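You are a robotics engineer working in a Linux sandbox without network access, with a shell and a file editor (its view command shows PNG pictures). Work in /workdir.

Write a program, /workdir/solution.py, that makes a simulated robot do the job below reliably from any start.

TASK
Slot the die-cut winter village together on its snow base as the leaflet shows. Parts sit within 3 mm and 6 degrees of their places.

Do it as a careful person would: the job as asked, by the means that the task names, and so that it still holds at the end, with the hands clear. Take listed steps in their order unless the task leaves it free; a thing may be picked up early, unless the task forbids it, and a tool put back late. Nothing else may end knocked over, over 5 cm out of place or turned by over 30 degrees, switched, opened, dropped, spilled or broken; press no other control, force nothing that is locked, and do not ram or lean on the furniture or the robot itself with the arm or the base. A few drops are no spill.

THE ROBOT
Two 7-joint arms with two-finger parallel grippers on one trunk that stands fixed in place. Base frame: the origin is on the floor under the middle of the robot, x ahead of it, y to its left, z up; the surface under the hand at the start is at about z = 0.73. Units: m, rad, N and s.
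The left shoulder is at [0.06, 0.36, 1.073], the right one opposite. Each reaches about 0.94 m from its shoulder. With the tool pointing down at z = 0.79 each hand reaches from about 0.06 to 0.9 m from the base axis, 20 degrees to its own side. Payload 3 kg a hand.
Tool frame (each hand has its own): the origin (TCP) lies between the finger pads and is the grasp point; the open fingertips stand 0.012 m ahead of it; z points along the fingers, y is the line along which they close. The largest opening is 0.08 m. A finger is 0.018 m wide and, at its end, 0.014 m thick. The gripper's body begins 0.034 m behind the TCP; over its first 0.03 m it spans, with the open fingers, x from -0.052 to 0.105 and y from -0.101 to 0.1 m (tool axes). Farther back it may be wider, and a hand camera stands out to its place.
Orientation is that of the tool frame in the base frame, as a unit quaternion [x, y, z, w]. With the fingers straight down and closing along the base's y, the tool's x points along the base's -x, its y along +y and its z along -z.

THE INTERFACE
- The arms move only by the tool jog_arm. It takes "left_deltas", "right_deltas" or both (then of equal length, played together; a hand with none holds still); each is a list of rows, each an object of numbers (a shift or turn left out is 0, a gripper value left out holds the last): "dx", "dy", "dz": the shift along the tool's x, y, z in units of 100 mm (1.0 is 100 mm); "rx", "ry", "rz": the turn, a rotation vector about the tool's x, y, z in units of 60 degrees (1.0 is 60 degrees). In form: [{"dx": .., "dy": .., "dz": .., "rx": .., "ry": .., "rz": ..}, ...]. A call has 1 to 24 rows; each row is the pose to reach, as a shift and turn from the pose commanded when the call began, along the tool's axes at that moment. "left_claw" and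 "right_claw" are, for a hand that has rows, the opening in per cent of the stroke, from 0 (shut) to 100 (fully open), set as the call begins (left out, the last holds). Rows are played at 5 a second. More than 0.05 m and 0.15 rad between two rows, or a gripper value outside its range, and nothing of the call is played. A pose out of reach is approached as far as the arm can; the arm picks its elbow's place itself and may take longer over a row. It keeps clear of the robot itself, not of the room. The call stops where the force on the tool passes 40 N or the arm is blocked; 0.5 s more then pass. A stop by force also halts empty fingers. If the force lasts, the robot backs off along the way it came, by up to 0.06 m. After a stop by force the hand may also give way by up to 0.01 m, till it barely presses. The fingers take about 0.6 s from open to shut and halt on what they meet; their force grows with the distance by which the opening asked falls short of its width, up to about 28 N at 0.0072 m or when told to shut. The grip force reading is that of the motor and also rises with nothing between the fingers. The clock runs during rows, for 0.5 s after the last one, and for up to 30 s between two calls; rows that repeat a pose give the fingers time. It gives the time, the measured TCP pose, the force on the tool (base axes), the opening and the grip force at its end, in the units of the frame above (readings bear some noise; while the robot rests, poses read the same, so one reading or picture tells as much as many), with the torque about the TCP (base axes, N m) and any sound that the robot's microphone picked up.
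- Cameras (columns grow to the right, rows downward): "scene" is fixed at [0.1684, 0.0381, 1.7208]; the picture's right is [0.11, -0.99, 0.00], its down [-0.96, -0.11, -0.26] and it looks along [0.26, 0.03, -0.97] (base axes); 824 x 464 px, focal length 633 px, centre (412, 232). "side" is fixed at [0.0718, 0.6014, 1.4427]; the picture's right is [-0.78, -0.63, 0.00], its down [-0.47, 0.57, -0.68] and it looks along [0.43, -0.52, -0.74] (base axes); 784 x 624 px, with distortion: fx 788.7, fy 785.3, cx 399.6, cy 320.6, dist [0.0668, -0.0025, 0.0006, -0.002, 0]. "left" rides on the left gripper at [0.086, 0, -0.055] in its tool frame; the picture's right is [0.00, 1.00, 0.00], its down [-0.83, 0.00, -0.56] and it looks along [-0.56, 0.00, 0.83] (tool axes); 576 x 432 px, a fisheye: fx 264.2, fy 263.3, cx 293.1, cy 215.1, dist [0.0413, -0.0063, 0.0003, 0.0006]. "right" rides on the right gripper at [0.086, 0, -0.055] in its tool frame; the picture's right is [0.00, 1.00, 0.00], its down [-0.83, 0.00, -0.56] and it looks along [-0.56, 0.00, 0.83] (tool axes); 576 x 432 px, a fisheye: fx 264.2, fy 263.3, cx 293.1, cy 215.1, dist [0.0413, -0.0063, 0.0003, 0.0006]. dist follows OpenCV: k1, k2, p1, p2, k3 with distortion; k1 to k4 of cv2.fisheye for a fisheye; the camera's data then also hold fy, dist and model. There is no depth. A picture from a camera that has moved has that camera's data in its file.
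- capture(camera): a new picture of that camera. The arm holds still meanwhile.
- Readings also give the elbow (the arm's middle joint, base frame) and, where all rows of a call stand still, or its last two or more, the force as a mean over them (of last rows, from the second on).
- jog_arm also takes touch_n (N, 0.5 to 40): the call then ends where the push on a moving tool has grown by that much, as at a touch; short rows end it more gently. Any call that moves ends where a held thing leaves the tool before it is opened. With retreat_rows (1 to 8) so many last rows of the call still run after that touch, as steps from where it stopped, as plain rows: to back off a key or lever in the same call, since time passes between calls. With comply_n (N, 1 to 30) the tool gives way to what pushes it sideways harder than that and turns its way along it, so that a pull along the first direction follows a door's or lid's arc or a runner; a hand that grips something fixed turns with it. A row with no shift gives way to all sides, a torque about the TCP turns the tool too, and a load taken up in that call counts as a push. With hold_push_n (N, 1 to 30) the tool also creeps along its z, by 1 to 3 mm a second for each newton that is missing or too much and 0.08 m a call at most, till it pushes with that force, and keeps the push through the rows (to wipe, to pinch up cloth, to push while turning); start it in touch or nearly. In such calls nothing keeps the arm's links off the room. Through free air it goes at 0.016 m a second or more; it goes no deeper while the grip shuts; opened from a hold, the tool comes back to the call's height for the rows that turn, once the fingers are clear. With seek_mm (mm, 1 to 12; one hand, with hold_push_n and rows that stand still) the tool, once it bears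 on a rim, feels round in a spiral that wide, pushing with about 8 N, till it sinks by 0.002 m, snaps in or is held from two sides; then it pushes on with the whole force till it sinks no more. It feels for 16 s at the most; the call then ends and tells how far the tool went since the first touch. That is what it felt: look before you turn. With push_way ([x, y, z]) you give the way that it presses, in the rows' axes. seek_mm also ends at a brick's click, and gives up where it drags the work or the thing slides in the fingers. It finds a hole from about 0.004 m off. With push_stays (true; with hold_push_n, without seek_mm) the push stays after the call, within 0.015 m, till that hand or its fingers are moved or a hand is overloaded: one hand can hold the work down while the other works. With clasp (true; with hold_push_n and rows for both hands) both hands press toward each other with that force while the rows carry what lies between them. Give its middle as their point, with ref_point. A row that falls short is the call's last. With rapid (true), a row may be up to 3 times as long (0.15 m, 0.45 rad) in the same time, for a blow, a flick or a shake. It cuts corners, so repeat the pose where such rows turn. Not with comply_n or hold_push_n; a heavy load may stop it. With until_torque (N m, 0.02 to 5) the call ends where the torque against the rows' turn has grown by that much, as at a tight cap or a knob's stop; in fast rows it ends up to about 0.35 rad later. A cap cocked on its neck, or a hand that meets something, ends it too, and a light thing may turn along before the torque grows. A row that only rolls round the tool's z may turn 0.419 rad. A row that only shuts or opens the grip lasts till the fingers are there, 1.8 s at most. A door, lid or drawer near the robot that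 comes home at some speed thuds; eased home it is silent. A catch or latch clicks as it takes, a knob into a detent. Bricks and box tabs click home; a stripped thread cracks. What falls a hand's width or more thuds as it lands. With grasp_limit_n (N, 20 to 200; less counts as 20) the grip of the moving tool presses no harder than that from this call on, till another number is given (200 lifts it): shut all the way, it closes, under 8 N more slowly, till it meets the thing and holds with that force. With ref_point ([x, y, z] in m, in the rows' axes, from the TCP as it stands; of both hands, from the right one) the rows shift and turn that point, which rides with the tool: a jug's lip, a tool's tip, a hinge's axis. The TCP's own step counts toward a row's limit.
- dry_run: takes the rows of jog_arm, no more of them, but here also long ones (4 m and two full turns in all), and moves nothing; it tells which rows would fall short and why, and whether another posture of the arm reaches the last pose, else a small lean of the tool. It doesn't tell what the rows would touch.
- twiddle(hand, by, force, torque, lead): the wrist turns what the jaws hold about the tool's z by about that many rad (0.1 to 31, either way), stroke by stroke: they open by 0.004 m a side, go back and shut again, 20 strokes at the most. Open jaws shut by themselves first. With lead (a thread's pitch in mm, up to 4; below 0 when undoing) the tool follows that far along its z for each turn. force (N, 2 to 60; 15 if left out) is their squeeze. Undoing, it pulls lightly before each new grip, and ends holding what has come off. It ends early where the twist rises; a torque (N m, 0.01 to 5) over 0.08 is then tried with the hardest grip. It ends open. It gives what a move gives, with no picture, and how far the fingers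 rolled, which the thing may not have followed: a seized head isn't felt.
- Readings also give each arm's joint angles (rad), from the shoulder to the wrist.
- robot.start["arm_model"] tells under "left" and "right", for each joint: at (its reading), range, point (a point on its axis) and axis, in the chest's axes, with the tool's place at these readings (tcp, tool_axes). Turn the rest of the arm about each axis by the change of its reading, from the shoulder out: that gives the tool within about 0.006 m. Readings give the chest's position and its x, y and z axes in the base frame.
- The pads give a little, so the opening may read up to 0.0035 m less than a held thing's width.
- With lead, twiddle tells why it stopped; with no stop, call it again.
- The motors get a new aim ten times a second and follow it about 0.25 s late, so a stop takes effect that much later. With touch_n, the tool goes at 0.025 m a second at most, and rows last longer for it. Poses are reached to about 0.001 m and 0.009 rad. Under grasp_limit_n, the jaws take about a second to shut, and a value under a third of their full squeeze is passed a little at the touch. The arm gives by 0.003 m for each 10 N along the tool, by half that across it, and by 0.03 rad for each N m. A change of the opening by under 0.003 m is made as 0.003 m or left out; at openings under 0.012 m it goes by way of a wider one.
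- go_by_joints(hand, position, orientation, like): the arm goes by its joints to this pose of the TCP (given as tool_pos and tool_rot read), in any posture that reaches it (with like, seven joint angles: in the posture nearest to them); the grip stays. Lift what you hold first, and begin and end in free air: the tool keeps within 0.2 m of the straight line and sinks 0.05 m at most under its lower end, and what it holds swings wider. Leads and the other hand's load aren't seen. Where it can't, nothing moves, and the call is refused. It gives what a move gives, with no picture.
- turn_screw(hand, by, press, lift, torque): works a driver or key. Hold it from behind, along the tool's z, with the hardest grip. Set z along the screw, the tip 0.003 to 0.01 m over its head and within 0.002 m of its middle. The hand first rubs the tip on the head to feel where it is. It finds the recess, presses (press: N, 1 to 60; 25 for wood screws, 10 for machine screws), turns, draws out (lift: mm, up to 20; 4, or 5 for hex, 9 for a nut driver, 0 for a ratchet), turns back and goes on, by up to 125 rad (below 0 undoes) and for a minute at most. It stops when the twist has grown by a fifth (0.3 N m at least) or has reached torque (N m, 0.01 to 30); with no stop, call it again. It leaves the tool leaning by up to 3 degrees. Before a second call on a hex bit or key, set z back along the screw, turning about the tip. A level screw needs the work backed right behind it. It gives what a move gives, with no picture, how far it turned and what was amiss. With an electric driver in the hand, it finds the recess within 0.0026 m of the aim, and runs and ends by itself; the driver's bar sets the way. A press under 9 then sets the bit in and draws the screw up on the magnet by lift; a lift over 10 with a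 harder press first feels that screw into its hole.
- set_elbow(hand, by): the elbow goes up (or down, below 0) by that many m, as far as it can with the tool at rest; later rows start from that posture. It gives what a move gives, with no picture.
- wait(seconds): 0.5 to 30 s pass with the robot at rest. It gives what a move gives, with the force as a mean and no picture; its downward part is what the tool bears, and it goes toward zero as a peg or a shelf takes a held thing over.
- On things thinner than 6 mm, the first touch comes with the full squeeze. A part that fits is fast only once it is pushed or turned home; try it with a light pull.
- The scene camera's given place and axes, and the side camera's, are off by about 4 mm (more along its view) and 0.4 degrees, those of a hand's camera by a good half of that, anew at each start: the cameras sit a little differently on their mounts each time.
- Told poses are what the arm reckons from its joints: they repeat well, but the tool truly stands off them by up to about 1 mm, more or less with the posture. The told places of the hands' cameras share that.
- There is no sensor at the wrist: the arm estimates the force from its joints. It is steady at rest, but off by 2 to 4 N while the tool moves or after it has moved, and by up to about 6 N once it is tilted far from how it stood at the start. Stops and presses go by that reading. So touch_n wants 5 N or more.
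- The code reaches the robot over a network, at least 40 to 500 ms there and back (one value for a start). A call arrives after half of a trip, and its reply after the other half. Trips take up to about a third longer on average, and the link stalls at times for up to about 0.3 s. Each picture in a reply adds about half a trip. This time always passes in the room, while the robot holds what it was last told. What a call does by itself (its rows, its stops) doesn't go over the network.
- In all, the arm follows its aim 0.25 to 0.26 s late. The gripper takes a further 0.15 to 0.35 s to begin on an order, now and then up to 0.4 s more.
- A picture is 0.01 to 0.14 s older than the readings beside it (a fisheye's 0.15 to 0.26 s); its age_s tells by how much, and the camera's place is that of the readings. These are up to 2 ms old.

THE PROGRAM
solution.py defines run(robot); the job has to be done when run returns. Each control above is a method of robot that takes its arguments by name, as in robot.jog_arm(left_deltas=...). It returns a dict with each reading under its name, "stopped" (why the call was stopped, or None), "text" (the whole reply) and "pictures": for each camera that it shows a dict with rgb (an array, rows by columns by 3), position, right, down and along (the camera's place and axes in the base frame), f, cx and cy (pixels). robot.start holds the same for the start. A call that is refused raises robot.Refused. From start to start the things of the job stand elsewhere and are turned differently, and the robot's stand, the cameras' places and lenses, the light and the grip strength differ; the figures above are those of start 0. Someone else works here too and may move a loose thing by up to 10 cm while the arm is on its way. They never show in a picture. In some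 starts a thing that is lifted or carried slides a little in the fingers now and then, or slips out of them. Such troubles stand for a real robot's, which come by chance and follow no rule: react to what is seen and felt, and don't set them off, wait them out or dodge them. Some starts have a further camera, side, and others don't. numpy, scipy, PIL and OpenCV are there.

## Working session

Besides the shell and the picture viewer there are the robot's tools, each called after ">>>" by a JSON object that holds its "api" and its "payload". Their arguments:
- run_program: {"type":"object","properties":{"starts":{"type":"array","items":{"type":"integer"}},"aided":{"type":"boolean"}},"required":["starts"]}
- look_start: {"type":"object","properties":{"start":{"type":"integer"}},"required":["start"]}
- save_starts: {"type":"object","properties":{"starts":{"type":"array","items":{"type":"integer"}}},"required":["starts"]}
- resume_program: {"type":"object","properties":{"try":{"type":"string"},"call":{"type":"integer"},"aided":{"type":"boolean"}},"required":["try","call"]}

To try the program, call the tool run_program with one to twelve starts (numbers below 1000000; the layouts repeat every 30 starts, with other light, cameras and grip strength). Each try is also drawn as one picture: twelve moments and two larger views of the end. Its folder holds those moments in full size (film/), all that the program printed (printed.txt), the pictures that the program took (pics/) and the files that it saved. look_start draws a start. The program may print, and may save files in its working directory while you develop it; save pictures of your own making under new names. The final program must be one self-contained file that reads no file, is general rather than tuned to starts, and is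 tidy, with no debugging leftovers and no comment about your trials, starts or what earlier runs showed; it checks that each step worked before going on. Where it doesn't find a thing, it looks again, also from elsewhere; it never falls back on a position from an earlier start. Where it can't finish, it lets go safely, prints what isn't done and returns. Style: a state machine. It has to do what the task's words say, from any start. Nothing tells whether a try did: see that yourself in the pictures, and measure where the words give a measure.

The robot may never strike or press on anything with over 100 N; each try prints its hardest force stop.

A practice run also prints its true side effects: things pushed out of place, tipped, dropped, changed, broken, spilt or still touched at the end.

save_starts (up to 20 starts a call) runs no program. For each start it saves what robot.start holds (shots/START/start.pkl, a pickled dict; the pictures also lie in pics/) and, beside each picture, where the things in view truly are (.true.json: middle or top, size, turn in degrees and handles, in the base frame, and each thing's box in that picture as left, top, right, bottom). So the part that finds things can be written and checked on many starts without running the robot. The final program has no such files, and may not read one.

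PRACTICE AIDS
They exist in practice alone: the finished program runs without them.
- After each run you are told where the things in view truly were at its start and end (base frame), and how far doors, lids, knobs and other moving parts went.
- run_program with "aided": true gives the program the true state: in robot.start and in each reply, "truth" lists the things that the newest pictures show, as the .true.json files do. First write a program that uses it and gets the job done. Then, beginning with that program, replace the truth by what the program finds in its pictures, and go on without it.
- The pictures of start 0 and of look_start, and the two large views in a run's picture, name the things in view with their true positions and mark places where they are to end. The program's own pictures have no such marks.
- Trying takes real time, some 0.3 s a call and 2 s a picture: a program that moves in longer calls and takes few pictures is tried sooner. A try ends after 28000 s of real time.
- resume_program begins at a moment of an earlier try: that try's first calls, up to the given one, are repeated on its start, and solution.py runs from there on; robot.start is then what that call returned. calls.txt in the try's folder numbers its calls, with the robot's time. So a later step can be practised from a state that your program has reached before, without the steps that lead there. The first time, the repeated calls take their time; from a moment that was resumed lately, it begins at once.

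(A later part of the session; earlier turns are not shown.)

```bash
cd /workdir && for s in 38 43 44 2 36 7; do echo "== $s"; grep -v 'track\| feel\|grasp w\|  sink\|locate' runs/021_start$s/out.txt | grep -v 'inspect [a-z]* \(side\|gable\|fir\)' | cut -c1-190 | head -60; done
```

```text
== 38
[15 p5 31s] cal [1.4, 1.9, 3.0] [-10.6, 11.5, -0.0] [534.2, 55.0, 758.4] [0.08, -0.02, 0.17] -0.18
[31 p10 63s] cal [0.1, -0.7, -2.5] [-3.6, 5.1, -5.6] [536.1, 54.8, 758.4] [-0.06, 0.03, 0.06] -0.22
[52 p15 104s] survey 20 min 0.66 [] [([-110.0, -97.0], 0.85), ([-208.0, -51.0], 0.83)]
[72 p18 142s]   inspect backdrop at (53, 0) (0.88, 1.0) [0.0, -0.0, 0.0] [0.0, -0.2, -0.0] mid [-0.2, -0.0, -0.0]
[92 p21 178s]   inspect snowman at (-38, -106) (0.91, 1.0) [-0.1, 0.8, -0.1] [1.2, -0.7, -0.0] mid [-0.4, 0.3, -0.2]
[107 p23 211s]   WIGGLE
[275 p49 524s]   inspect roof at (4, 48) (0.89, [(70, 70)]) [0.1, -0.2, 0.0] [0.0, 0.0, -0.6] mid [0.1, -0.2, -0.0]
[296 p53 562s]   inspect roof at (4, -48) (0.9, [(68, 70)]) [-0.4, -0.0, 0.0] [0.0, 0.0, 0.0] mid [-0.4, -0.0, -0.0]
[419 p72 798s]   inspect roof at (4, -48) (0.9, [(68, 70)]) [-0.3, -0.3, 0.0] [0.0, 0.0, 0.2] mid [-0.3, -0.3, -0.0]
[421 p73 800s]   inspect roof at (4, 48) (0.88, [(68, 70)]) [-0.1, -0.1, 0.0] [0.0, 0.0, -0.8] mid [-0.1, -0.1, -0.0]
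[423 p74 804s]   inspect backdrop at (53, 0) (0.8, 0.8) [0.0, 0.6, 0.0] [0.0, -3.3, -0.0] mid [-2.7, 0.6, -0.1]
[427 p74 813s] ADJUST backdrop at (53, 0)
[433 p75 821s]   inspect backdrop at (53, 0) (0.78, 0.78) [0.0, 1.0, 0.0] [-0.0, 0.4, 0.0] mid [0.3, 1.0, -0.0]
[435 p75 826s] cpu 33
== 43
[15 p5 32s] cal [2.0, 1.0, -3.6] [-1.0, 3.1, 2.4] [486.4, 5.3, 759.0] [0.04, -0.32, -0.26] -0.28
[31 p10 66s] cal [-0.3, -0.6, -1.8] [-0.2, 6.2, -0.6] [484.3, 4.7, 757.7] [0.01, 0.11, 0.02] -0.18
[52 p15 112s] survey 22 min 0.66 [] [([-193.0, 209.0], 0.82), ([-189.0, -77.0], 0.82)]
[72 p18 151s]   inspect backdrop at (53, 0) (0.86, 1.0) [0.0, 0.6, 0.0] [-0.0, -0.6, -0.0] mid [-0.5, 0.6, -0.0]
[92 p21 189s]   inspect snowman at (-38, -106) (0.85, 1.0) [-0.0, 0.3, -0.1] [1.0, -0.3, -0.0] mid [-0.2, -0.1, -0.1]
[206 p38 415s]   WIGGLE
[276 p49 548s]   inspect roof at (4, 48) (0.91, [(66, 70)]) [0.3, 0.4, 0.0] [0.0, 0.0, 0.4] mid [0.3, 0.4, -0.0]
[297 p53 584s]   inspect roof at (4, -48) (0.92, [(69, 70)]) [0.2, 0.2, 0.0] [0.0, 0.0, 0.5] mid [0.2, 0.2, -0.0]
[420 p72 828s]   inspect roof at (4, -48) (0.92, [(69, 70)]) [0.1, 0.4, 0.0] [0.0, 0.0, 0.5] mid [0.1, 0.4, -0.0]
[422 p73 830s]   inspect roof at (4, 48) (0.93, [(68, 70)]) [-0.2, 0.2, 0.0] [0.0, 0.0, -0.2] mid [-0.2, 0.2, -0.0]
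[424 p74 834s]   inspect backdrop at (53, 0) (0.82, 0.8) [-0.0, -9.6, 0.0] [-0.0, -2.9, -0.0] mid [-2.3, -9.6, -0.1]
[428 p74 843s] ADJUST backdrop at (53, 0)
[434 p75 852s]   inspect backdrop at (53, 0) (0.78, 0.78) [-0.0, -22.6, 0.0] [0.0, 0.9, 0.0] mid [0.7, -22.6, -0.0]
[438 p75 861s] ADJUST backdrop at (53, 0)
[444 p76 871s]   inspect backdrop at (53, 0) (0.43, 0.75) [0.0, -3.5, 0.0] [0.0, 10.4, 0.0] mid [8.3, -3.5, -0.8]
[444 p76 871s] CHECK: the backdrop at (53, 0) is not there
[450 p77 879s]   fallen [(0.84, [0.54, -0.0, 0.76]), (0.61, [0.45, -0.03, 0.86]), (0.44, [0.46, -0.04, 0.87])]
[456 p80 899s]   measure 0.87 [539.0, 4.4, 804.1] n [-1.0, 0.01, 0.0] up [0.0, -0.01, 1.0]
[456 p80 899s] PLAN backdrop at (53, 0) left span 3.0 hold [0.0, 0.0, 86.0] [-0.0, 0.0, -1.0] lean 1 gap CARRY
[470 p81 937s]   MISS [-0.4, -0.5, 7.7]
[474 p81 946s]   WIGGLE
[475 p81 947s]   MISS [0.0, -0.3, 7.7]
[478 p81 952s]   MISS [0.7, -0.0, 8.6]
[481 p81 958s]   MISS [-0.7, -0.0, 8.2]
[484 p81 963s]   MISS [0.1, 0.4, 8.8]
[487 p81 968s]   MISS [-0.1, -0.5, 8.1]
[490 p81 973s]   MISS [-0.2, 0.6, 8.2]
[493 p81 978s]   MISS [0.8, -0.5, 8.2]
[496 p81 983s]   MISS [-0.2, 0.2, 8.0]
[499 p81 988s]   MISS [-0.4, -0.3, 8.0]
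[502 p81 994s]   MISS [0.1, -0.3, 8.3]
[505 p81 999s]   MISS [0.1, 0.4, 8.0]
[508 p81 1004s]   MISS [0.0, 0.5, 7.8]
[511 p81 1009s]   MISS [-0.1, -0.5, 7.8]
[514 p81 1014s]   MISS [-0.2, 0.2, 8.0]
[515 p81 1015s] INSERT: the backdrop does not go in
[523 p81 1030s] PUT_DOWN backdrop at (53, 0)
[528 p82 1040s]   fallen [(0.94, [0.37, -0.02, 0.75]), (0.89, [0.37, -0.02, 0.77]), (0.53, [0.25, 0.06, 0.74])]
[534 p85 1060s]   measure 0.93 [410.1, -32.4, 758.0] n [-0.17, 0.01, 0.99] up [0.97, -0.2, 0.16]
[534 p85 1060s] PLAN backdrop at (53, 0) left span 20 hold [10.0, -45.0, -11.0] [-1.0, 0.0, 0.0] lean 10 gap 12.5
[539 p85 1098s] PICK_UP: the fingers met something on their way to the piece
[545 p86 1109s]   fallen [(0.97, [0.36, -0.02, 0.75]), (0.87, [0.36, -0.02, 0.76]), (0.37, [0.49, 0.01, 0.83])]
[551 p89 1129s]   measure 0.97 [408.2, -33.2, 757.5] n [-0.16, 0.0, 0.99] up [0.97, -0.19, 0.15]
[551 p89 1129s] PLAN backdrop at (53, 0) left span 20 hold [11.0, 45.0, -10.0] [-1.0, 0.0, -0.2] lean 4 gap 23.7
[556 p89 1168s]   take left w 18.8 [1.7, 0.0, 0.1] F [1.6, -0.4, 2.7] (0.81, 1.0)
[569 p91 1196s]   take right w 3.1 [-0.0, 0.3, -0.1] F [3.2, -1.4, 2.1] (0.68, 1.0)
[580 p92 1222s]   WIGGLE
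[587 p93 1232s]   inspect backdrop at (53, 0) (0.79, 0.78) [0.0, 0.2, 0.0] [0.0, 0.7, 0.0] mid [0.5, 0.2, -0.0]
[589 p93 1237s] cpu 139
== 44
[15 p5 32s] cal [-0.8, -0.9, -4.7] [-6.1, -1.8, 0.2] [485.0, 54.9, 758.4] [0.04, -0.15, 0.0] -0.29
[31 p10 64s] cal [2.2, -1.5, -0.2] [-4.7, 1.0, -3.3] [485.5, 53.8, 758.5] [-0.04, -0.05, 0.13] -0.16
[52 p15 111s] survey 23 min 0.66 [] [([-207.0, -252.0], 0.85), ([-122.0, -56.0], 0.81)]
[72 p18 151s]   inspect backdrop at (53, 0) (0.87, 1.0) [0.0, 0.4, 0.0] [-0.0, -0.4, -0.0] mid [-0.3, 0.4, -0.0]
[92 p21 188s]   inspect snowman at (-38, -106) (0.84, 1.0) [-0.1, 1.1, 0.2] [1.2, -0.2, 0.0] mid [-0.2, 0.6, 0.2]
[165 p32 335s]   MISS [0.5, 0.2, 8.5]
[169 p32 344s]   WIGGLE
[278 p49 548s]   inspect roof at (4, 48) (0.91, [(65, 70)]) [0.3, 0.1, 0.0] [0.0, 0.0, -0.1] mid [0.3, 0.1, -0.0]
[300 p53 591s]   inspect roof at (4, -48) (0.94, [(68, 70)]) [-0.4, -0.9, 0.0] [0.0, 0.0, 0.1] mid [-0.4, -0.9, -0.0]
[321 p56 630s]   swing left [0.57, 0.51, 1.12] err [-0.6, 2.3, 0.0] q[-0.2, -0.08, -0.08, 2.03, 0.0, 1.2, -1.86] elb[0.11, 0.38, 1.39]
[353 p61 692s]   WIGGLE
[424 p72 830s]   inspect roof at (4, -48) (0.92, [(70, 70)]) [-0.4, -0.5, 0.0] [0.0, 0.0, 0.5] mid [-0.4, -0.5, -0.0]
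[426 p73 833s]   inspect roof at (4, 48) (0.9, [(70, 70)]) [-0.1, 0.1, 0.0] [0.0, 0.0, 0.5] mid [-0.1, 0.1, -0.0]
[428 p74 837s]   inspect backdrop at (53, 0) (0.79, 0.81) [0.0, -16.6, 0.0] [0.0, -3.0, -0.0] mid [-2.4, -16.6, -0.1]
[432 p74 846s] ADJUST backdrop at (53, 0)
[438 p75 854s]   inspect backdrop at (53, 0) (0.42, 0.74) [0.0, -2.7, 0.0] [-0.0, 9.8, 0.0] mid [7.8, -2.7, -0.7]
[438 p75 854s] CHECK: the backdrop at (53, 0) is not there
[444 p76 863s]   fallen [(0.85, [0.54, 0.05, 0.76]), (0.62, [0.44, 0.08, 0.76]), (0.41, [0.45, 0.07, 0.81])]
[450 p79 882s]   measure 0.87 [538.2, 54.8, 803.5] n [-1.0, 0.0, 0.01] up [0.01, -0.01, 1.0]
[450 p79 882s] PLAN backdrop at (53, 0) left span 3.0 hold [0.0, 0.0, 86.0] [-0.0, 0.0, -1.0] lean 1 gap CARRY
[464 p80 920s]   MISS [1.0, -0.2, 7.7]
[467 p80 925s]   MISS [-0.5, 0.6, 7.6]
[470 p80 930s]   MISS [0.5, -0.3, 7.6]
[474 p80 939s]   WIGGLE
[475 p80 941s]   MISS [-0.7, -0.7, 7.5]
[479 p80 950s]   WIGGLE
[480 p80 951s]   MISS [-0.0, -0.2, 7.2]
[484 p80 960s]   WIGGLE
[485 p80 962s]   MISS [0.6, -0.2, 7.4]
[489 p80 970s]   WIGGLE
[490 p80 972s]   MISS [-0.1, 0.2, 7.0]
[494 p80 981s]   WIGGLE
[495 p80 982s]   MISS [-0.4, 0.2, 6.9]
[499 p80 991s]   WIGGLE
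[500 p80 993s]   MISS [-0.2, -0.4, 6.9]
[504 p80 1002s]   WIGGLE
[505 p80 1003s]   MISS [-0.4, -0.5, 6.6]
[509 p80 1012s]   WIGGLE
[510 p80 1014s]   MISS [0.7, -0.2, 6.6]
[514 p80 1023s]   WIGGLE
[515 p80 1024s]   MISS [0.4, 0.4, 6.4]
[519 p80 1033s]   WIGGLE
[520 p80 1035s]   MISS [-0.0, -0.6, 6.5]
[524 p80 1044s]   WIGGLE
[525 p80 1045s]   MISS [0.2, -0.1, 6.4]
[529 p80 1054s]   WIGGLE
[530 p80 1056s]   MISS [-0.0, -0.3, 6.4]
[531 p80 1057s] INSERT: the backdrop does not go in
[539 p80 1073s] PUT_DOWN backdrop at (53, 0)
[544 p81 1081s]   fallen [(0.95, [0.37, 0.05, 0.75]), (0.84, [0.37, 0.05, 0.75]), (0.62, [0.38, -0.0, 0.83])]
[550 p84 1101s]   measure 0.92 [419.0, 46.3, 759.7] n [-0.22, 0.01, 0.98] up [0.97, -0.03, 0.22]
[550 p84 1101s] PLAN backdrop at (53, 0) left span 20 hold [11.0, 45.0, -10.0] [-1.0, 0.0, -0.2] lean 1 gap 23.7
[555 p84 1142s] PICK_UP: the fingers met something on their way to the piece
[561 p85 1152s]   fallen [(0.97, [0.37, 0.05, 0.75]), (0.84, [0.37, 0.05, 0.76]), (0.62, [0.36, 0.05, 0.82])]
[567 p88 1173s]   measure 0.97 [419.3, 48.3, 759.4] n [-0.21, 0.0, 0.98] up [0.98, -0.03, 0.21]
[567 p88 1173s] PLAN backdrop at (53, 0) left span 20 hold [11.0, -45.0, -10.0] [-1.0, 0.0, -0.2] lean 0 gap 23.7
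[572 p88 1216s]   take left w 19.0 [1.1, 0.0, 0.5] F [0.9, 0.1, 4.2] (0.84, 0.99)
[585 p90 1243s]   take right w 3.1 [0.0, -0.3, 0.3] F [-0.4, -0.8, -0.9] (0.71, 0.96)
[592 p90 1258s] INSERT: the right hand fell short of its goal
[600 p90 1274s] PUT_DOWN backdrop at (53, 0)
== 2
[15 p5 29s] cal [-0.0, -1.9, -3.9] [-2.6, 2.6, 2.5] [585.7, 4.9, 758.4] [0.12, -0.14, -0.1] -0.35
[31 p10 58s] cal [-0.4, 0.9, -2.3] [-0.2, 1.9, 0.0] [584.7, 5.3, 758.2] [0.07, -0.09, 0.02] -0.1
[52 p15 96s] survey 18 min 0.67 [] [([-200.0, 263.0], 0.93), ([-188.0, -59.0], 0.74)]
[72 p18 132s]   inspect backdrop at (53, 0) (0.84, 1.0) [0.0, 0.2, 0.0] [0.0, -0.5, 0.0] mid [-0.4, 0.2, -0.0]
[92 p21 164s]   inspect snowman at (-38, -106) (0.81, 1.0) [-0.1, 1.0, 0.6] [1.0, 0.0, -0.0] mid [-0.1, 0.5, 0.6]
[106 p23 191s]   MISS [0.4, 0.4, 8.5]
[109 p23 195s]   MISS [-0.3, -0.1, 8.2]
[133 p26 242s]   WIGGLE
[233 p41 413s]   WIGGLE
[283 p49 496s]   inspect roof at (4, 48) (0.93, [(68, 70)]) [0.2, -0.6, 0.0] [0.0, 0.0, 0.1] mid [0.2, -0.6, -0.0]
[304 p53 531s]   inspect roof at (4, -48) (0.93, [(70, 70)]) [0.1, 0.1, 0.0] [0.0, 0.0, 0.3] mid [0.1, 0.1, -0.0]
[319 p55 560s]   WIGGLE
[355 p60 617s] STOP stopped in row 10 (right hand): the held thing left the tool; the commanded pose is now the measured one
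[355 p60 617s] TEXT heard: thud
[355 p60 617s] CARRY: stopped in row 10 (right hand): the held thing left the tool; the commanded pose is now the measured one
[360 p61 622s]   fallen [(0.44, [0.52, -0.11, 0.8]), (0.43, [0.52, -0.11, 0.79]), (0.41, [0.61, -0.13, 0.75])]
[364 p62 639s]   fallen [(0.78, [0.53, -0.2, 0.76]), (0.55, [0.52, -0.2, 0.8]), (0.43, [0.65, -0.09, 0.77])]
[370 p65 657s]   measure 0.84 [527.4, -198.2, 792.4] n [1.0, 0.01, 0.02] up [-0.02, -0.0, 1.0]
[370 p65 657s] PLAN forked fir half at (-34, 108) right span 3.0 hold [0.0, 0.0, 52.0] [0.0, -0.0, -1.0] lean 1 gap CARRY
[453 p77 822s]   inspect roof at (4, -48) (0.93, [(70, 70)]) [0.2, 0.1, 0.0] [0.0, 0.0, 0.6] mid [0.2, 0.1, -0.0]
[455 p78 824s]   inspect roof at (4, 48) (0.93, [(68, 70)]) [-0.1, -0.8, 0.0] [0.0, 0.0, 0.0] mid [-0.1, -0.8, -0.0]
[457 p79 828s]   inspect backdrop at (53, 0) (0.7, 0.82) [-0.0, -20.5, 0.0] [-0.0, -2.9, 0.0] mid [-2.4, -20.5, -0.1]
[461 p79 836s] ADJUST backdrop at (53, 0)
[467 p80 844s]   inspect backdrop at (53, 0) (0.24, 0.73) [0.0, 5.2, 0.0] [-0.0, 9.2, 0.0] mid [7.4, 5.2, -0.6]
[467 p80 844s] CHECK: the backdrop at (53, 0) is not there
[473 p81 850s]   fallen [(0.66, [0.63, 0.09, 0.82]), (0.49, [0.79, 0.05, 0.81]), (0.34, [0.56, -0.02, 0.84])]
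[479 p84 868s]   measure 0.34 [657.0, 34.4, 783.7] n [-0.46, 0.88, 0.05] up [-0.65, -0.31, -0.69]
[483 p85 882s]   fallen [(0.92, [0.64, 0.01, 0.76]), (0.52, [0.77, -0.03, 0.78]), (0.42, [0.77, -0.05, 0.84])]
[489 p88 901s]   measure 0.74 [638.7, 4.1, 804.3] n [-1.0, 0.01, 0.0] up [0.0, 0.0, 1.0]
[489 p88 901s] PLAN backdrop at (53, 0) left span 3.0 hold [0.0, 0.0, 86.0] [0.0, -0.0, -1.0] lean 0 gap CARRY
[503 p89 945s]   MISS [1.1, -0.3, 8.4]
[506 p89 950s]   MISS [-0.6, -0.1, 8.6]
[509 p89 955s]   MISS [0.2, -0.3, 8.2]
[512 p89 959s]   MISS [0.5, 0.5, 8.4]
[515 p89 964s]   MISS [0.3, -0.6, 8.4]
[518 p89 969s]   MISS [-0.4, 1.0, 8.2]
[521 p89 973s]   MISS [-0.5, -0.5, 8.4]
[524 p89 978s]   MISS [0.1, -0.0, 8.3]
[527 p89 983s]   MISS [-0.1, 0.7, 8.3]
[530 p89 987s]   MISS [0.1, -0.7, 8.1]
[533 p89 992s]   MISS [-0.2, 0.4, 8.1]
[536 p89 996s]   MISS [0.2, -0.2, 8.2]
[539 p89 1001s]   MISS [-0.0, 0.2, 8.2]
[542 p89 1006s]   MISS [-0.3, -0.2, 8.0]
[545 p89 1010s]   MISS [0.6, 0.3, 8.1]
[546 p89 1012s] INSERT: the backdrop does not go in
[554 p89 1026s] PUT_DOWN backdrop at (53, 0)
[559 p90 1033s]   fallen [(0.95, [0.47, -0.02, 0.75]), (0.9, [0.47, -0.02, 0.76]), (0.68, [0.34, -0.1, 0.81])]
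[565 p93 1054s]   measure 0.93 [517.8, -28.6, 758.8] n [-0.2, 0.0, 0.98] up [0.97, -0.1, 0.2]
[565 p93 1054s] PLAN backdrop at (53, 0) left span 20 hold [11.0, -45.0, -10.0] [-1.0, 0.0, -0.2] lean 1 gap 23.7
[571 p93 1096s] PICK_UP: the piece is not between the fingers
[577 p94 1105s]   fallen [(0.97, [0.47, -0.02, 0.75]), (0.93, [0.47, -0.02, 0.76]), (0.35, [0.52, 0.08, 0.8])]
[583 p97 1124s]   measure 0.96 [516.6, -27.8, 759.1] n [-0.18, 0.0, 0.98] up [0.98, -0.1, 0.18]
[583 p97 1124s] PLAN backdrop at (53, 0) left span 20 hold [11.0, 45.0, -10.0] [-1.0, 0.0, -0.2] lean 2 gap 23.7
[588 p97 1164s]   take left w 19.0 [0.3, 0.0, 0.4] F [-0.4, 0.5, 1.2] (0.76, 0.99)
[592 p97 1176s] STOP stopped (right hand): the arm was blocked (forearm on something outside); the commanded pose is now the measured one
[592 p97 1176s] TEXT the right forearm leant on something, up to 33 N
[592 p97 1176s] ELBOW -483.2 [0.4867, -0.3545, 0.9967] [0.958, -0.559, -1.126, 2.621, 0.08, 0.742, -3.079]
[592 p97 1176s] HAND_OVER: stopped (right hand): the arm was blocked (forearm on something outside); the commanded pose is now the measured one
[593 p97 1178s] ELBOW -483.1 [0.4867, -0.3548, 0.9968] [0.956, -0.56, -1.126, 2.621, 0.079, 0.74, -3.079]
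== 36
[15 p5 32s] cal [0.3, -0.7, -1.9] [-0.3, 0.8, 1.2] [534.8, 56.3, 758.2] [0.13, -0.12, 0.02] -0.16
[31 p10 62s] cal [-0.3, 0.1, -0.9] [-3.1, 5.3, -5.7] [534.2, 55.8, 758.1] [0.21, -0.01, 0.34] -0.41
[52 p15 101s] survey 20 min 0.66 [] [([-202.0, -200.0], 0.91), ([-155.0, 68.0], 0.83)]
[72 p18 137s]   inspect backdrop at (53, 0) (0.88, 1.0) [0.0, -0.0, 0.0] [-0.0, -0.4, -0.0] mid [-0.3, -0.0, -0.0]
[92 p21 170s]   inspect snowman at (-38, -106) (0.9, 1.0) [-0.0, 1.0, 0.4] [1.0, -0.3, -0.0] mid [-0.2, 0.6, 0.4]
[272 p49 487s]   inspect roof at (4, 48) (0.92, [(61, 70)]) [0.1, -0.7, 0.0] [0.0, 0.0, 0.1] mid [0.1, -0.7, -0.0]
[293 p53 523s]   inspect roof at (4, -48) (0.92, [(70, 70)]) [0.2, -0.2, 0.0] [0.0, 0.0, -0.0] mid [0.2, -0.2, -0.0]
[415 p72 744s]   inspect roof at (4, -48) (0.95, [(70, 70)]) [0.1, -0.3, 0.0] [0.0, 0.0, 0.2] mid [0.1, -0.3, -0.0]
[417 p73 746s]   inspect roof at (4, 48) (0.94, [(68, 70)]) [-0.5, -1.1, 0.0] [0.0, 0.0, -0.1] mid [-0.5, -1.1, -0.0]
[419 p74 750s]   inspect backdrop at (53, 0) (0.81, 0.81) [0.0, -9.8, 0.0] [-0.0, -3.3, 0.0] mid [-2.6, -9.8, -0.1]
[423 p74 758s] ADJUST backdrop at (53, 0)
[429 p75 766s]   inspect backdrop at (53, 0) (0.44, 0.77) [0.0, -5.5, 0.0] [0.0, 9.8, 0.0] mid [7.8, -5.5, -0.7]
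[429 p75 766s] CHECK: the backdrop at (53, 0) is not there
[435 p76 773s]   fallen [(0.69, [0.5, 0.07, 0.84]), (0.62, [0.58, 0.01, 0.79]), (0.58, [0.5, 0.07, 0.82])]
[441 p79 791s]   measure -0.04 [494.4, 128.1, 811.1] n [-0.87, -0.36, 0.35] up [-0.34, 0.93, 0.13]
[445 p80 805s]   fallen [(0.95, [0.59, 0.06, 0.76]), (0.57, [0.57, 0.08, 0.83]), (0.41, [0.54, 0.03, 0.83])]
[451 p83 823s]   measure 0.82 [587.8, 56.8, 803.1] n [1.0, 0.0, -0.0] up [0.0, -0.01, 1.0]
[451 p83 823s] PLAN backdrop at (53, 0) left span 3.0 hold [0.0, 0.0, 86.0] [0.0, -0.0, -1.0] lean 1 gap CARRY
[466 p84 875s]   WIGGLE
[467 p84 876s]   MISS [-0.7, 0.1, 7.2]
[471 p84 885s]   WIGGLE
[472 p84 886s]   MISS [0.2, -1.2, 7.0]
[476 p84 895s]   WIGGLE
[477 p84 896s]   MISS [-0.2, 0.1, 7.0]
[481 p84 905s]   WIGGLE
[482 p84 907s]   MISS [-0.2, -0.4, 6.5]
[486 p84 916s]   WIGGLE
[487 p84 917s]   MISS [0.0, -0.8, 6.3]
[491 p84 926s]   WIGGLE
[492 p84 927s]   MISS [0.1, -0.6, 6.3]
[496 p84 936s]   WIGGLE
[497 p84 937s]   MISS [0.2, -0.1, 6.2]
[501 p84 946s]   WIGGLE
[502 p84 948s]   MISS [-0.6, -0.6, 6.0]
[506 p84 956s]   WIGGLE
[507 p84 958s]   MISS [-0.2, -0.2, 5.8]
[511 p84 966s]   WIGGLE
[512 p84 968s]   MISS [-0.1, 0.6, 5.6]
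[516 p84 976s]   WIGGLE
[523 p85 986s]   inspect backdrop at (53, 0) (0.28, 0.79) [-0.0, -20.3, 0.0] [0.0, -0.5, -0.0] mid [-0.4, -20.3, -0.0]
[523 p85 986s] CHECK: the backdrop at (53, 0) is not there
[530 p86 998s]   fallen [(0.94, [0.62, 0.12, 0.76]), (0.73, [0.61, 0.12, 0.77]), (0.41, [0.5, 0.07, 0.82])]
[536 p89 1018s]   measure 0.95 [658.1, 116.7, 746.2] n [0.32, -0.0, 0.95] up [0.95, 0.0, -0.32]
[536 p89 1018s] PLAN backdrop at (53, 0) left span 20 hold [4.0, 45.0, -11.0] [-1.0, 0.0, 0.0] lean 19 gap 8.0
[542 p89 1054s] PICK_UP: the piece is not between the fingers
[548 p90 1063s]   fallen [(0.96, [0.61, 0.12, 0.76]), (0.68, [0.62, 0.11, 0.73]), (0.45, [0.78, 0.09, 0.74])]
[554 p93 1083s]   measure 0.97 [657.7, 118.3, 745.1] n [0.32, -0.0, 0.95] up [0.95, -0.01, -0.32]
[554 p93 1083s] PLAN backdrop at (53, 0) left span 20 hold [4.0, -45.0, -11.0] [-1.0, 0.0, 0.0] lean 19 gap 33.0
[559 p93 1118s]   take left w 19.4 [1.5, 0.0, 0.3] F [1.9, -2.1, 4.7] (0.95, 1.0)
[572 p95 1144s]   take right w 2.9 [-0.0, 0.1, 0.6] F [2.3, 1.7, 2.9] (0.68, 1.0)
[582 p96 1162s]   MISS [1.0, 0.2, 7.9]
[585 p96 1166s]   MISS [-0.4, -0.7, 7.8]
[588 p96 1171s]   MISS [-0.1, 0.6, 7.8]
[591 p96 1176s]   MISS [0.1, -0.6, 7.9]
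[594 p96 1180s]   MISS [-0.1, 0.2, 7.9]
[597 p96 1185s]   MISS [-0.3, 0.1, 7.9]
[600 p96 1189s]   MISS [0.1, 0.6, 7.8]
[603 p96 1194s]   MISS [0.1, -0.4, 7.7]
[606 p96 1198s]   MISS [0.5, 0.0, 7.8]
[609 p96 1203s]   MISS [-0.1, 0.1, 7.9]
== 7
[15 p5 30s] cal [0.6, 0.6, -6.9] [3.0, -1.2, -0.9] [634.8, -93.6, 758.2] [0.12, -0.05, 0.1] -0.15
[31 p10 61s] cal [0.6, -0.7, -0.4] [-3.3, 1.8, -7.2] [634.0, -94.6, 757.8] [-0.09, -0.08, 0.13] -0.24
[52 p15 103s] survey 19 min 0.67 [] [([-159.0, -76.0], 0.9), ([-191.0, 93.0], 0.77)]
[66 p17 132s]   MISS [0.4, -0.1, 8.1]
[75 p18 145s]   inspect backdrop at (53, 0) (0.86, 1.0) [0.0, 0.1, 0.0] [-0.0, -0.6, -0.0] mid [-0.5, 0.1, -0.0]
[95 p21 180s]   inspect snowman at (-38, -106) (0.89, 1.0) [-0.2, 0.6, -0.4] [0.8, -0.6, 0.0] mid [-0.4, 0.3, -0.4]
[275 p49 511s]   inspect roof at (4, 48) (0.86, [(58, 70)]) [0.2, 0.6, 0.0] [0.0, 0.0, 0.2] mid [0.2, 0.6, -0.0]
[297 p53 551s]   inspect roof at (4, -48) (0.94, [(70, 70)]) [-0.0, -0.1, 0.0] [0.0, 0.0, -0.0] mid [-0.0, -0.1, -0.0]
[420 p72 777s]   inspect roof at (4, -48) (0.94, [(68, 70)]) [-0.1, -0.5, 0.0] [0.0, 0.0, -0.2] mid [-0.1, -0.5, -0.0]
[422 p73 780s]   inspect roof at (4, 48) (0.95, [(68, 70)]) [-1.0, 0.8, 0.0] [0.0, 0.0, 0.0] mid [-1.0, 0.8, -0.0]
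[424 p74 784s]   inspect backdrop at (53, 0) (0.76, 0.82) [-0.0, -23.7, 5.0] [0.0, 0.4, 0.0] mid [0.3, -23.7, 5.0]
[429 p74 796s]   WIGGLE
[430 p74 798s] ADJUST backdrop at (53, 0)
[436 p75 806s]   inspect backdrop at (53, 0) (0.23, 0.8) [-0.0, -5.5, 0.0] [-0.0, 10.4, -0.0] mid [8.3, -5.5, -0.8]
[436 p75 806s] CHECK: the backdrop at (53, 0) is not there
[442 p76 814s]   fallen [(0.69, [0.7, -0.1, 0.81]), (0.6, [0.52, -0.15, 0.86]), (0.56, [0.51, -0.06, 0.87])]
[448 p79 833s]   measure 0.74 [697.1, -71.8, 796.9] n [-0.63, 0.73, 0.27] up [-0.64, -0.28, -0.72]
[448 p79 833s] PLAN backdrop at (53, 0) right span 3.0 hold [0.0, -78.0, 44.0] [0.0, 0.9, 0.5] lean 24 gap 45.1
[453 p79 856s] PICK_UP: the piece is not between the fingers
[460 p80 867s]   fallen [(0.89, [0.69, -0.1, 0.75]), (0.55, [0.56, 0.1, 0.75]), (0.34, [0.62, 0.0, 0.85])]
[466 p83 885s]   measure 0.91 [690.1, -94.0, 803.0] n [-1.0, -0.0, 0.07] up [0.07, -0.0, 1.0]
[466 p83 885s] PLAN backdrop at (53, 0) right span 3.0 hold [0.0, 0.0, 86.0] [-0.0, 0.0, -1.0] lean 4 gap CARRY
[480 p84 930s]   MISS [0.7, 0.4, 7.8]
[484 p84 939s]   WIGGLE
[485 p84 940s]   MISS [-0.7, -0.6, 7.6]
[488 p84 945s]   MISS [0.3, 0.8, 7.7]
[492 p84 954s]   WIGGLE
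[493 p84 956s]   MISS [0.2, -0.3, 7.3]
[497 p84 964s]   WIGGLE
[498 p84 966s]   MISS [0.4, -0.2, 7.1]
[502 p84 975s]   WIGGLE
[503 p84 976s]   MISS [0.4, -0.8, 7.4]
[507 p84 985s]   WIGGLE
[508 p84 987s]   MISS [0.4, -0.3, 7.2]
[512 p84 996s]   WIGGLE
[513 p84 997s]   MISS [-0.0, 0.5, 7.2]
[517 p84 1006s]   WIGGLE
[518 p84 1007s]   MISS [0.7, -1.0, 6.9]
[522 p84 1016s]   WIGGLE
[523 p84 1018s]   MISS [-0.1, -0.3, 6.9]
[527 p84 1027s]   WIGGLE
[528 p84 1028s]   MISS [0.3, -0.9, 6.7]
[532 p84 1037s]   WIGGLE
[533 p84 1039s]   MISS [0.4, -0.2, 6.6]
[537 p84 1048s]   WIGGLE
[538 p84 1049s]   MISS [0.2, 0.1, 6.7]
[542 p84 1058s]   WIGGLE
[543 p84 1059s]   MISS [-0.4, -0.2, 6.5]
[547 p84 1068s]   WIGGLE
[548 p84 1070s]   MISS [-0.0, -0.4, 6.4]
[549 p84 1071s] INSERT: the backdrop does not go in
[557 p84 1086s] PUT_DOWN backdrop at (53, 0)
[561 p85 1090s]   fallen [(0.94, [0.53, -0.24, 0.75]), (0.67, [0.37, -0.18, 0.86]), (0.63, [0.52, -0.27, 0.84])]
[567 p88 1111s]   measure 0.95 [567.9, -231.2, 780.6] n [-0.62, -0.07, 0.78] up [0.78, 0.09, 0.62]
[567 p88 1111s] PLAN backdrop at (53, 0) right span 20 hold [12.0, 45.0, -4.0] [-0.8, 0.0, -0.6] lean 2 gap PUT_DOWN
[572 p88 1149s]   take right w 18.9 [1.4, 0.0, 0.4] F [-2.2, 2.5, 2.5] (0.41, 0.96)
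[582 p88 1172s] PUT_DOWN backdrop at (53, 0)
[586 p89 1176s]   fallen [(0.96, [0.48, -0.18, 0.75]), (0.76, [0.48, -0.16, 0.74]), (0.48, [0.56, -0.22, 0.82])]
[592 p92 1197s]   measure 0.95 [480.6, -132.7, 748.6] n [-0.01, -0.01, 1.0] up [-0.02, 1.0, 0.01]
[592 p92 1197s] PLAN backdrop at (53, 0) right span 20 hold [10.0, -45.0, -11.0] [-1.0, 0.0, 0.0] lean 0 gap 12.5
```

```bash
cd /workdir && for s in 43 44 36; do echo "== $s"; awk -F'[][ ]' '$2>=395 && $2<=480' runs/021_start$s/out.txt | grep -v 'fallen' | cut -c1-200 | head -40; done; cat off.py; cat src/e_pieces.py | sed -n 1,138p
```

```text
== 43
[398 p68 784s]   track True [0.67, -0.12] -0.08 [(90, 90)]
[398 p68 784s]   inspect starred fir half at (26, -112) (0.3, 0.81) [0.9, -0.6, -1.3] [-0.1, 0.5, -0.1] mid [1.2, -0.6, -1.3]
[402 p69 792s] locate starred fir half at (-34, 108) right GRASP (0.89, 1.0) moved [-1.1, -0.1] yaw 179.5
[406 p69 800s]   grasp w 2.2 hold [-0.0, 0.1, 72.0] F [1.4, -0.5, -1.7] q[0.21, 0.17, -0.07, 2.61, 0.03, 0.36, -1.44] elb[0.19, -0.34, 1.37]
[409 p70 807s]   track True [-1.67, 0.45] 0.12 [(161, 161)]
[412 p70 816s]   feel True rest [0.5, 0.5, 12.1] F [2.5, 1.0, 0.6] w 2.2
[412 p70 816s]   sink [0.5, 0.5, 9.6]
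[418 p71 825s]   track True [-0.04, 0.22] -0.07 [(134, 134)]
[418 p71 825s]   inspect starred fir half at (-34, 108) (0.5, 0.84) [0.0, -0.5, -0.2] [-0.8, 0.1, 0.0] mid [0.1, 0.1, -0.2]
[420 p72 828s]   track True [0.87, -0.18] -0.02 [(148, 148)]
[420 p72 828s]   inspect roof at (4, -48) (0.92, [(69, 70)]) [0.1, 0.4, 0.0] [0.0, 0.0, 0.5] mid [0.1, 0.4, -0.0]
[422 p73 830s]   track True [-0.33, 0.08] 0.02 [(143, 143)]
[422 p73 830s]   inspect roof at (4, 48) (0.93, [(68, 70)]) [-0.2, 0.2, 0.0] [0.0, 0.0, -0.2] mid [-0.2, 0.2, -0.0]
[424 p74 834s]   track True [0.22, -10.5] -0.11 [(88, 95)]
[424 p74 834s]   inspect backdrop at (53, 0) (0.82, 0.8) [-0.0, -9.6, 0.0] [-0.0, -2.9, -0.0] mid [-2.3, -9.6, -0.1]
[428 p74 843s]   sink [-0.1, 0.1, -0.0]
[428 p74 843s] ADJUST backdrop at (53, 0)
[434 p75 852s]   track True [0.09, -13.53] 0.02 [(86, 96)]
[434 p75 852s]   inspect backdrop at (53, 0) (0.78, 0.78) [-0.0, -22.6, 0.0] [0.0, 0.9, 0.0] mid [0.7, -22.6, -0.0]
[438 p75 861s]   sink [-0.2, 0.1, 0.0]
[438 p75 861s] ADJUST backdrop at (53, 0)
[444 p76 871s]   track True [-0.07, -15.38] -0.05 [(85, 95)]
[444 p76 871s]   inspect backdrop at (53, 0) (0.43, 0.75) [0.0, -3.5, 0.0] [0.0, 10.4, 0.0] mid [8.3, -3.5, -0.8]
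[444 p76 871s] CHECK: the backdrop at (53, 0) is not there
[456 p80 899s]   measure 0.87 [539.0, 4.4, 804.1] n [-1.0, 0.01, 0.0] up [0.0, -0.01, 1.0]
[456 p80 899s] PLAN backdrop at (53, 0) left span 3.0 hold [0.0, 0.0, 86.0] [-0.0, 0.0, -1.0] lean 1 gap CARRY
[468 p81 932s]   track True [-0.19, -0.86] -0.11 [(119, 119)]
[470 p81 937s]   feel True rest [-0.4, -0.5, 10.2] F [1.7, 2.0, -0.4] w 2.2
[470 p81 937s]   MISS [-0.4, -0.5, 7.7]
[473 p81 942s]   feel True rest [0.7, 0.7, 10.1] F [1.7, 0.7, -0.1] w 2.2
[474 p81 946s]   WIGGLE
[475 p81 947s]   feel True rest [0.0, -0.3, 10.2] F [2.2, 0.8, 0.1] w 2.2
[475 p81 947s]   MISS [0.0, -0.3, 7.7]
[478 p81 952s]   feel True rest [0.7, -0.0, 11.1] F [2.9, 0.3, 0.6] w 2.2
[478 p81 952s]   MISS [0.7, -0.0, 8.6]
== 44
[396 p67 778s]   sink [0.4, 0.4, 0.1]
[402 p68 788s]   track True [0.02, 0.05] -0.07 [(89, 89)]
[402 p68 788s]   inspect starred fir half at (26, -112) (0.25, 0.78) [0.0, -0.2, -0.8] [-0.2, 0.5, 0.0] mid [0.4, -0.1, -0.8]
[406 p69 794s] locate starred fir half at (-34, 108) right GRASP (0.89, 1.0) moved [0.7, 0.0] yaw 179.8
[410 p69 803s]   grasp w 2.6 hold [0.0, -0.4, 72.1] F [-0.6, -0.4, -1.0] q[0.32, 0.19, -0.06, 2.58, 0.03, 0.37, -1.34] elb[0.2, -0.32, 1.37]
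[413 p70 809s]   track True [0.1, 0.05] 0.0 [(158, 158)]
[416 p70 819s]   feel True rest [0.5, -0.1, 2.7] F [-0.5, -0.6, 1.2] w 2.6
[416 p70 819s]   sink [0.5, -0.1, 0.2]
[422 p71 828s]   track True [-0.19, 0.17] 0.09 [(133, 133)]
[422 p71 828s]   inspect starred fir half at (-34, 108) (0.51, 0.85) [0.1, -1.4, -1.1] [-0.6, 0.5, 0.0] mid [0.4, -1.0, -1.2]
[424 p72 830s]   track True [0.08, 0.19] -0.08 [(144, 144)]
[424 p72 830s]   inspect roof at (4, -48) (0.92, [(70, 70)]) [-0.4, -0.5, 0.0] [0.0, 0.0, 0.5] mid [-0.4, -0.5, -0.0]
[426 p73 833s]   track True [0.34, 0.0] 0.07 [(143, 143)]
[426 p73 833s]   inspect roof at (4, 48) (0.9, [(70, 70)]) [-0.1, 0.1, 0.0] [0.0, 0.0, 0.5] mid [-0.1, 0.1, -0.0]
[428 p74 837s]   track True [0.03, -17.12] -0.16 [(86, 98)]
[428 p74 837s]   inspect backdrop at (53, 0) (0.79, 0.81) [0.0, -16.6, 0.0] [0.0, -3.0, -0.0] mid [-2.4, -16.6, -0.1]
[432 p74 846s]   sink [-0.3, 0.1, 0.0]
[432 p74 846s] ADJUST backdrop at (53, 0)
[438 p75 854s]   track True [0.25, -16.97] 0.06 [(86, 98)]
[438 p75 854s]   inspect backdrop at (53, 0) (0.42, 0.74) [0.0, -2.7, 0.0] [-0.0, 9.8, 0.0] mid [7.8, -2.7, -0.7]
[438 p75 854s] CHECK: the backdrop at (53, 0) is not there
[450 p79 882s]   measure 0.87 [538.2, 54.8, 803.5] n [-1.0, 0.0, 0.01] up [0.01, -0.01, 1.0]
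[450 p79 882s] PLAN backdrop at (53, 0) left span 3.0 hold [0.0, 0.0, 86.0] [-0.0, 0.0, -1.0] lean 1 gap CARRY
[462 p80 916s]   track True [-0.5, 24.63] -0.06 [(114, 118)]
[464 p80 920s]   feel True rest [1.0, -0.2, 10.2] F [0.6, -0.8, 1.2] w 2.3
[464 p80 920s]   MISS [1.0, -0.2, 7.7]
[467 p80 925s]   feel True rest [-0.5, 0.6, 10.1] F [-0.4, 0.2, 0.9] w 2.3
[467 p80 925s]   MISS [-0.5, 0.6, 7.6]
[470 p80 930s]   feel True rest [0.5, -0.3, 10.1] F [0.6, 0.9, 2.7] w 2.3
[470 p80 930s]   MISS [0.5, -0.3, 7.6]
[473 p80 935s]   feel True rest [0.3, 0.0, 9.9] F [-0.4, 0.2, 0.5] w 2.3
[474 p80 939s]   WIGGLE
[475 p80 941s]   feel True rest [-0.7, -0.7, 10.0] F [1.7, -0.9, 0.4] w 2.3
[475 p80 941s]   MISS [-0.7, -0.7, 7.5]
[478 p80 946s]   feel True rest [0.4, 0.8, 9.8] F [1.5, 0.8, 0.5] w 2.3
[479 p80 950s]   WIGGLE
[480 p80 951s]   feel True rest [-0.0, -0.2, 9.7] F [0.5, 0.0, -0.7] w 2.3
[480 p80 951s]   MISS [-0.0, -0.2, 7.2]
== 36
[397 p69 710s] locate starred fir half at (-34, 108) right GRASP (0.91, 1.0) moved [-1.9, -0.9] yaw 179.3
[401 p69 718s]   grasp w 2.5 hold [-0.0, 0.3, 72.6] F [0.4, 2.0, -0.2] q[0.3, 0.29, -0.07, 2.42, 0.04, 0.43, -1.37] elb[0.22, -0.32, 1.35]
[404 p70 724s]   track True [-0.85, -0.15] -0.06 [(158, 158)]
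[407 p70 733s]   sink [0.6, 0.5, 0.2]
[413 p71 742s]   track True [0.16, 0.44] -0.0 [(133, 133)]
[413 p71 742s]   inspect starred fir half at (-34, 108) (0.51, 0.84) [0.0, -0.1, 0.4] [-0.3, 0.1, 0.0] mid [0.1, 0.1, 0.4]
[415 p72 744s]   track True [-0.08, -0.38] -0.01 [(142, 142)]
[415 p72 744s]   inspect roof at (4, -48) (0.95, [(70, 70)]) [0.1, -0.3, 0.0] [0.0, 0.0, 0.2] mid [0.1, -0.3, -0.0]
[417 p73 746s]   track True [0.24, 0.23] 0.05 [(129, 129)]
[417 p73 746s]   inspect roof at (4, 48) (0.94, [(68, 70)]) [-0.5, -1.1, 0.0] [0.0, 0.0, -0.1] mid [-0.5, -1.1, -0.0]
[419 p74 750s]   track True [-0.24, -10.95] -0.15 [(87, 94)]
[419 p74 750s]   inspect backdrop at (53, 0) (0.81, 0.81) [0.0, -9.8, 0.0] [-0.0, -3.3, 0.0] mid [-2.6, -9.8, -0.1]
[423 p74 758s]   sink [0.9, 0.0, 0.0]
[423 p74 758s] ADJUST backdrop at (53, 0)
[429 p75 766s]   track True [0.51, -20.42] -0.01 [(83, 95)]
[429 p75 766s]   inspect backdrop at (53, 0) (0.44, 0.77) [0.0, -5.5, 0.0] [0.0, 9.8, 0.0] mid [7.8, -5.5, -0.7]
[429 p75 766s] CHECK: the backdrop at (53, 0) is not there
[441 p79 791s]   measure -0.04 [494.4, 128.1, 811.1] n [-0.87, -0.36, 0.35] up [-0.34, 0.93, 0.13]
[451 p83 823s]   measure 0.82 [587.8, 56.8, 803.1] n [1.0, 0.0, -0.0] up [0.0, -0.01, 1.0]
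[451 p83 823s] PLAN backdrop at (53, 0) left span 3.0 hold [0.0, 0.0, 86.0] [0.0, -0.0, -1.0] lean 1 gap CARRY
[463 p84 866s]   track True [-0.33, 30.81] -0.14 [(113, 119)]
[465 p84 871s]   feel True rest [1.3, 0.3, 10.0] F [1.1, 0.2, 0.5] w 2.5
[466 p84 875s]   WIGGLE
[467 p84 876s]   feel True rest [-0.7, 0.1, 9.7] F [0.9, 0.2, 1.0] w 2.5
[467 p84 876s]   MISS [-0.7, 0.1, 7.2]
[470 p84 881s]   feel True rest [-0.2, 0.4, 9.5] F [0.4, 0.6, 1.1] w 2.5
[471 p84 885s]   WIGGLE
[472 p84 886s]   feel True rest [0.2, -1.2, 9.5] F [0.3, 0.2, 1.1] w 2.5
[472 p84 886s]   MISS [0.2, -1.2, 7.0]
[475 p84 891s]   feel True rest [-0.2, 0.3, 9.7] F [0.3, -0.3, 1.0] w 2.5
[476 p84 895s]   WIGGLE
[477 p84 896s]   feel True rest [-0.2, 0.1, 9.5] F [0.1, -0.9, 1.9] w 2.5
[477 p84 896s]   MISS [-0.2, 0.1, 7.0]
[480 p84 901s]   feel True rest [0.7, 0.5, 9.3] F [-0.1, 0.4, 0.9] w 2.5
from core import *
import json,glob,re,pickle,ast
def files(run): return sorted(f for f in glob.glob(f'runs/{run}/pics/*.png') if not f.split('/')[-1].startswith('000_'))
def cals(run):
    out={}
    for side,l in zip(('right','left'),[l for l in open(f'runs/{run}/out.txt') if '] cal ' in l]):
        a,b,c,d=[np.array(ast.literal_eval(x)) for x in re.findall(r'\[[^\]]*,[^\]]*\]',l)]
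        out[side]=(Pose(a*MM,rotation(b*MM)),flat_pose(*c*MM,d[2]))
    return out
def pic(run,n):
    f=files(run)[n-1];side='left' if 'left' in f else 'right';m,b=cals(run)[side]
    d=json.load(open(f[:-4]+'.json'));d['rgb']=cv2.imread(f)[...,::-1]
    p=Picture(d,m);p.side=side;p.base=b;p.file=f
    return p
def show(p):return np.ascontiguousarray(p.rgb[...,::-1].astype(np.uint8))

# ---------------------------------------------------------------- finding the pieces

@lru_cache(maxsize=None)
def template(kind, step):
    """A piece's face on a grid [along, up]: the two axes, the colours and each colour channel's weight.

    A band round the outline counts with its hue only, since the brightness of what lies behind is unknown.
    A white piece has no such band, and the little colour that it has counts for more.
    """
    fine, band = 4, 3
    reach = math.ceil((kind.half + band) / step) * step
    us, hs = np.arange(-reach, reach + step / 2, step), np.arange(1, kind.height + band, step)
    size = (int(2 * reach * fine) + 1, int((kind.height + band) * fine) + 1)

    def fill(image, polygon, colour):
        corners = (np.array(polygon, float) + (reach, 0))[:, ::-1] * fine * 16
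        return cv2.fillPoly(image, [np.round(corners).astype(np.int32)], colour, shift=4)

    inside = fill(np.zeros(size, np.uint8), kind.outline, 1)
    drawing = np.full((*size, 3), kind.colour, np.float32)
    for polygon, colour in kind.print:
        fill(drawing, polygon, colour)
    drawing[inside == 0] = NEUTRAL
    colours = opponent(cv2.GaussianBlur(drawing, (0, 0), fine * max(0.6, 0.55 * step)))
    core = cv2.distanceTransform(inside, cv2.DIST_L2, 3) > fine * 0.8
    near = cv2.distanceTransform(1 - inside, cv2.DIST_L2, 3) < fine * band
    channels = [0.12 * core, 2 * core, 0.3 * core] if kind.colour == WHITE else [core, near, near]
    weights = np.stack(channels, -1).astype(np.float32)
    at = np.ix_(np.round((us + reach) * fine).astype(int), np.round(hs * fine).astype(int))
    return us, hs, colours[at], weights[at]


def standardised(colours, weights):
    """Weighted colours less their mean, scaled to length one: the dot product of two is their correlation."""
    axes = tuple(range(colours.ndim - 1))
    mean = (colours * weights).sum(axes) / (weights.sum(axes) + 1e-9)
    values = (colours - mean) * np.sqrt(weights)
    return values / (np.linalg.norm(values) + 1e-9)


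def search_racks(picture, base, kinds):
    """Pieces that stand upright and parallel to the base's long side: a list of (score, kind, pose)."""
    step = 2
    rack = base.raised(-RACK_DROP * MM)
    eye = rack.inverse()(picture.pose.p)
    xs = np.arange(-0.26, 0.18, 1.5 * MM)
    xs = xs[np.abs(xs - eye[0]) > 0.22 * eye[2]]
    ys = eye[1] + np.arange(-0.26, 0.26, step * MM)
    levels = [picture.plan_view(rack.raised(h * MM), xs, ys, blur=0.8) for h in range(1, 96, step)]
    volume = np.stack([view for view, _ in levels], 2)
    seen = np.stack([shown for _, shown in levels], 2)
    found = []
    for kind in kinds:
        _, _, colours, weights = template(kind, step)
        skip = round(kind.sunk / step)
        colours, weights = colours[:, skip:], weights[:, skip:]
        width, rows = weights.shape[:2]
        count = len(ys) - width + 1
        part = volume[:, :, :rows]

        def correlate(values, kernel):
            products = values.reshape(len(xs) * len(ys), -1) @ kernel.reshape(width, -1).T
            products = products.reshape(len(xs), len(ys), width)
            return sum(products[:, k:k + count, k] for k in range(width))

        spread = correlate(part * part, weights)
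        for channel in range(3):
            spread -= correlate(part[..., channel], weights[..., channel]) ** 2 / weights[..., channel].sum()
        score = correlate(part, standardised(colours, weights) * np.sqrt(weights))
        score /= np.sqrt(np.maximum(spread, 0) + 0.004 * weights.sum())
        shown = seen[:, :, :rows].all(2)
        score *= shown[:, :count] & shown[:, width - 1:]
        for i, j in np.argwhere((score > 0.45) & (score == maximum_filter(score, (15, 15)))):
            across = xs[i] + np.sign(xs[i] - eye[0]) * BOARD / 2 * MM
            found.append((float(score[i, j]), kind, rack @ Pose([across, ys[j + width // 2], -kind.sunk * MM])))
    return found


def bounds(kind, pose):
    """A box round a piece: its pose and two corners."""
    depth = ROOF_SPAN + 2 if kind is ROOF else BOARD / 2 + 0.5
    top = RIDGE if kind is ROOF else kind.height
    return pose, (-depth, -kind.half - 1, 0), (depth, kind.half + 1, top + 1)


def hidden(points, eye, boxes):
    """Which points cannot be seen from `eye` because one of the boxes stands in the way."""
    blocked = np.zeros(len(points), bool)
    for pose, low, high in boxes:
        start = pose.inverse()(eye) / MM
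        ray = pose.inverse()(points) / MM - start + 1e-9
        a, b = (low - start) / ray, (high - start) / ray
        enter, leave = np.minimum(a, b).max(1), np.maximum(a, b).min(1)
        blocked |= (enter < leave) & (enter < 1) & (leave > 0)
    return blocked


def fit_piece(views, kind, pose, free, above=0.0):
    """Aligns a piece's print with pairs of a picture and the boxes in its view: (score, pose, share of it seen)."""
    def moved(pose, x):
        return (pose @ Pose(pivot)).changed(free, x, max(kind.half, kind.height)) @ Pose(-pivot)

    pivot = kind.middle if free == ANY else np.zeros(3)
    score, shares = 0.0, [0.0]
    for step in (2, 1):
        us, hs, colours, weights = template(kind, step)
        colours, weights = colours.reshape(-1, 3), weights.reshape(-1, 3)
        faces, goals, shares = [], [], [0.0]
        for picture, boxes in views:
            toward = unit(pose.inverse()(picture.pose.p) - kind.middle)[0]
            points = grid([np.sign(toward) * BOARD / 2], us, hs) * MM
            wanted = (weights[:, 1] > 0) & (points[:, 2] > above * MM)
            use = wanted & picture.shows(picture.project(pose(points))) & ~hidden(pose(points), picture.pose.p, boxes)
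            if use.sum() > 0.15 * wanted.sum() and abs(toward) > 0.17:
                shares.append(use.sum() / wanted.sum())
                worth = shares[-1] * abs(toward)
                faces.append((picture, picture.smooth if step > 1 else picture.colour, points[use], weights[use], worth))
                goals.append(standardised(colours[use], weights[use]).ravel() * worth)
        if not faces:
            return 0.0, pose, 0.0
        goal = unit(np.concatenate(goals))

        def look(pose):
            return unit(np.concatenate([standardised(picture.sample(image, picture.project(pose(points))), weights)
                                        * worth for picture, image, points, weights, worth in faces]).ravel() + 1e-12)

        for _ in range(12):
            now = look(pose)
            slopes = np.stack([(look(moved(pose, d)) - look(moved(pose, -d))) / (0.6 * step)
                               for d in np.eye(len(free)) * 0.3 * step], 1)
            normal = slopes.T @ slopes + 1e-5 * np.eye(len(free))
            x = np.linalg.solve(normal, slopes.T @ (goal / max(now @ goal, 0.5) - now))
            pose = moved(pose, x / max(1, np.abs(x).max() / step))
            if np.abs(x).max() < 0.02:
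                break
        score = float(look(pose) @ goal)
    return score, pose, max(shares)
```

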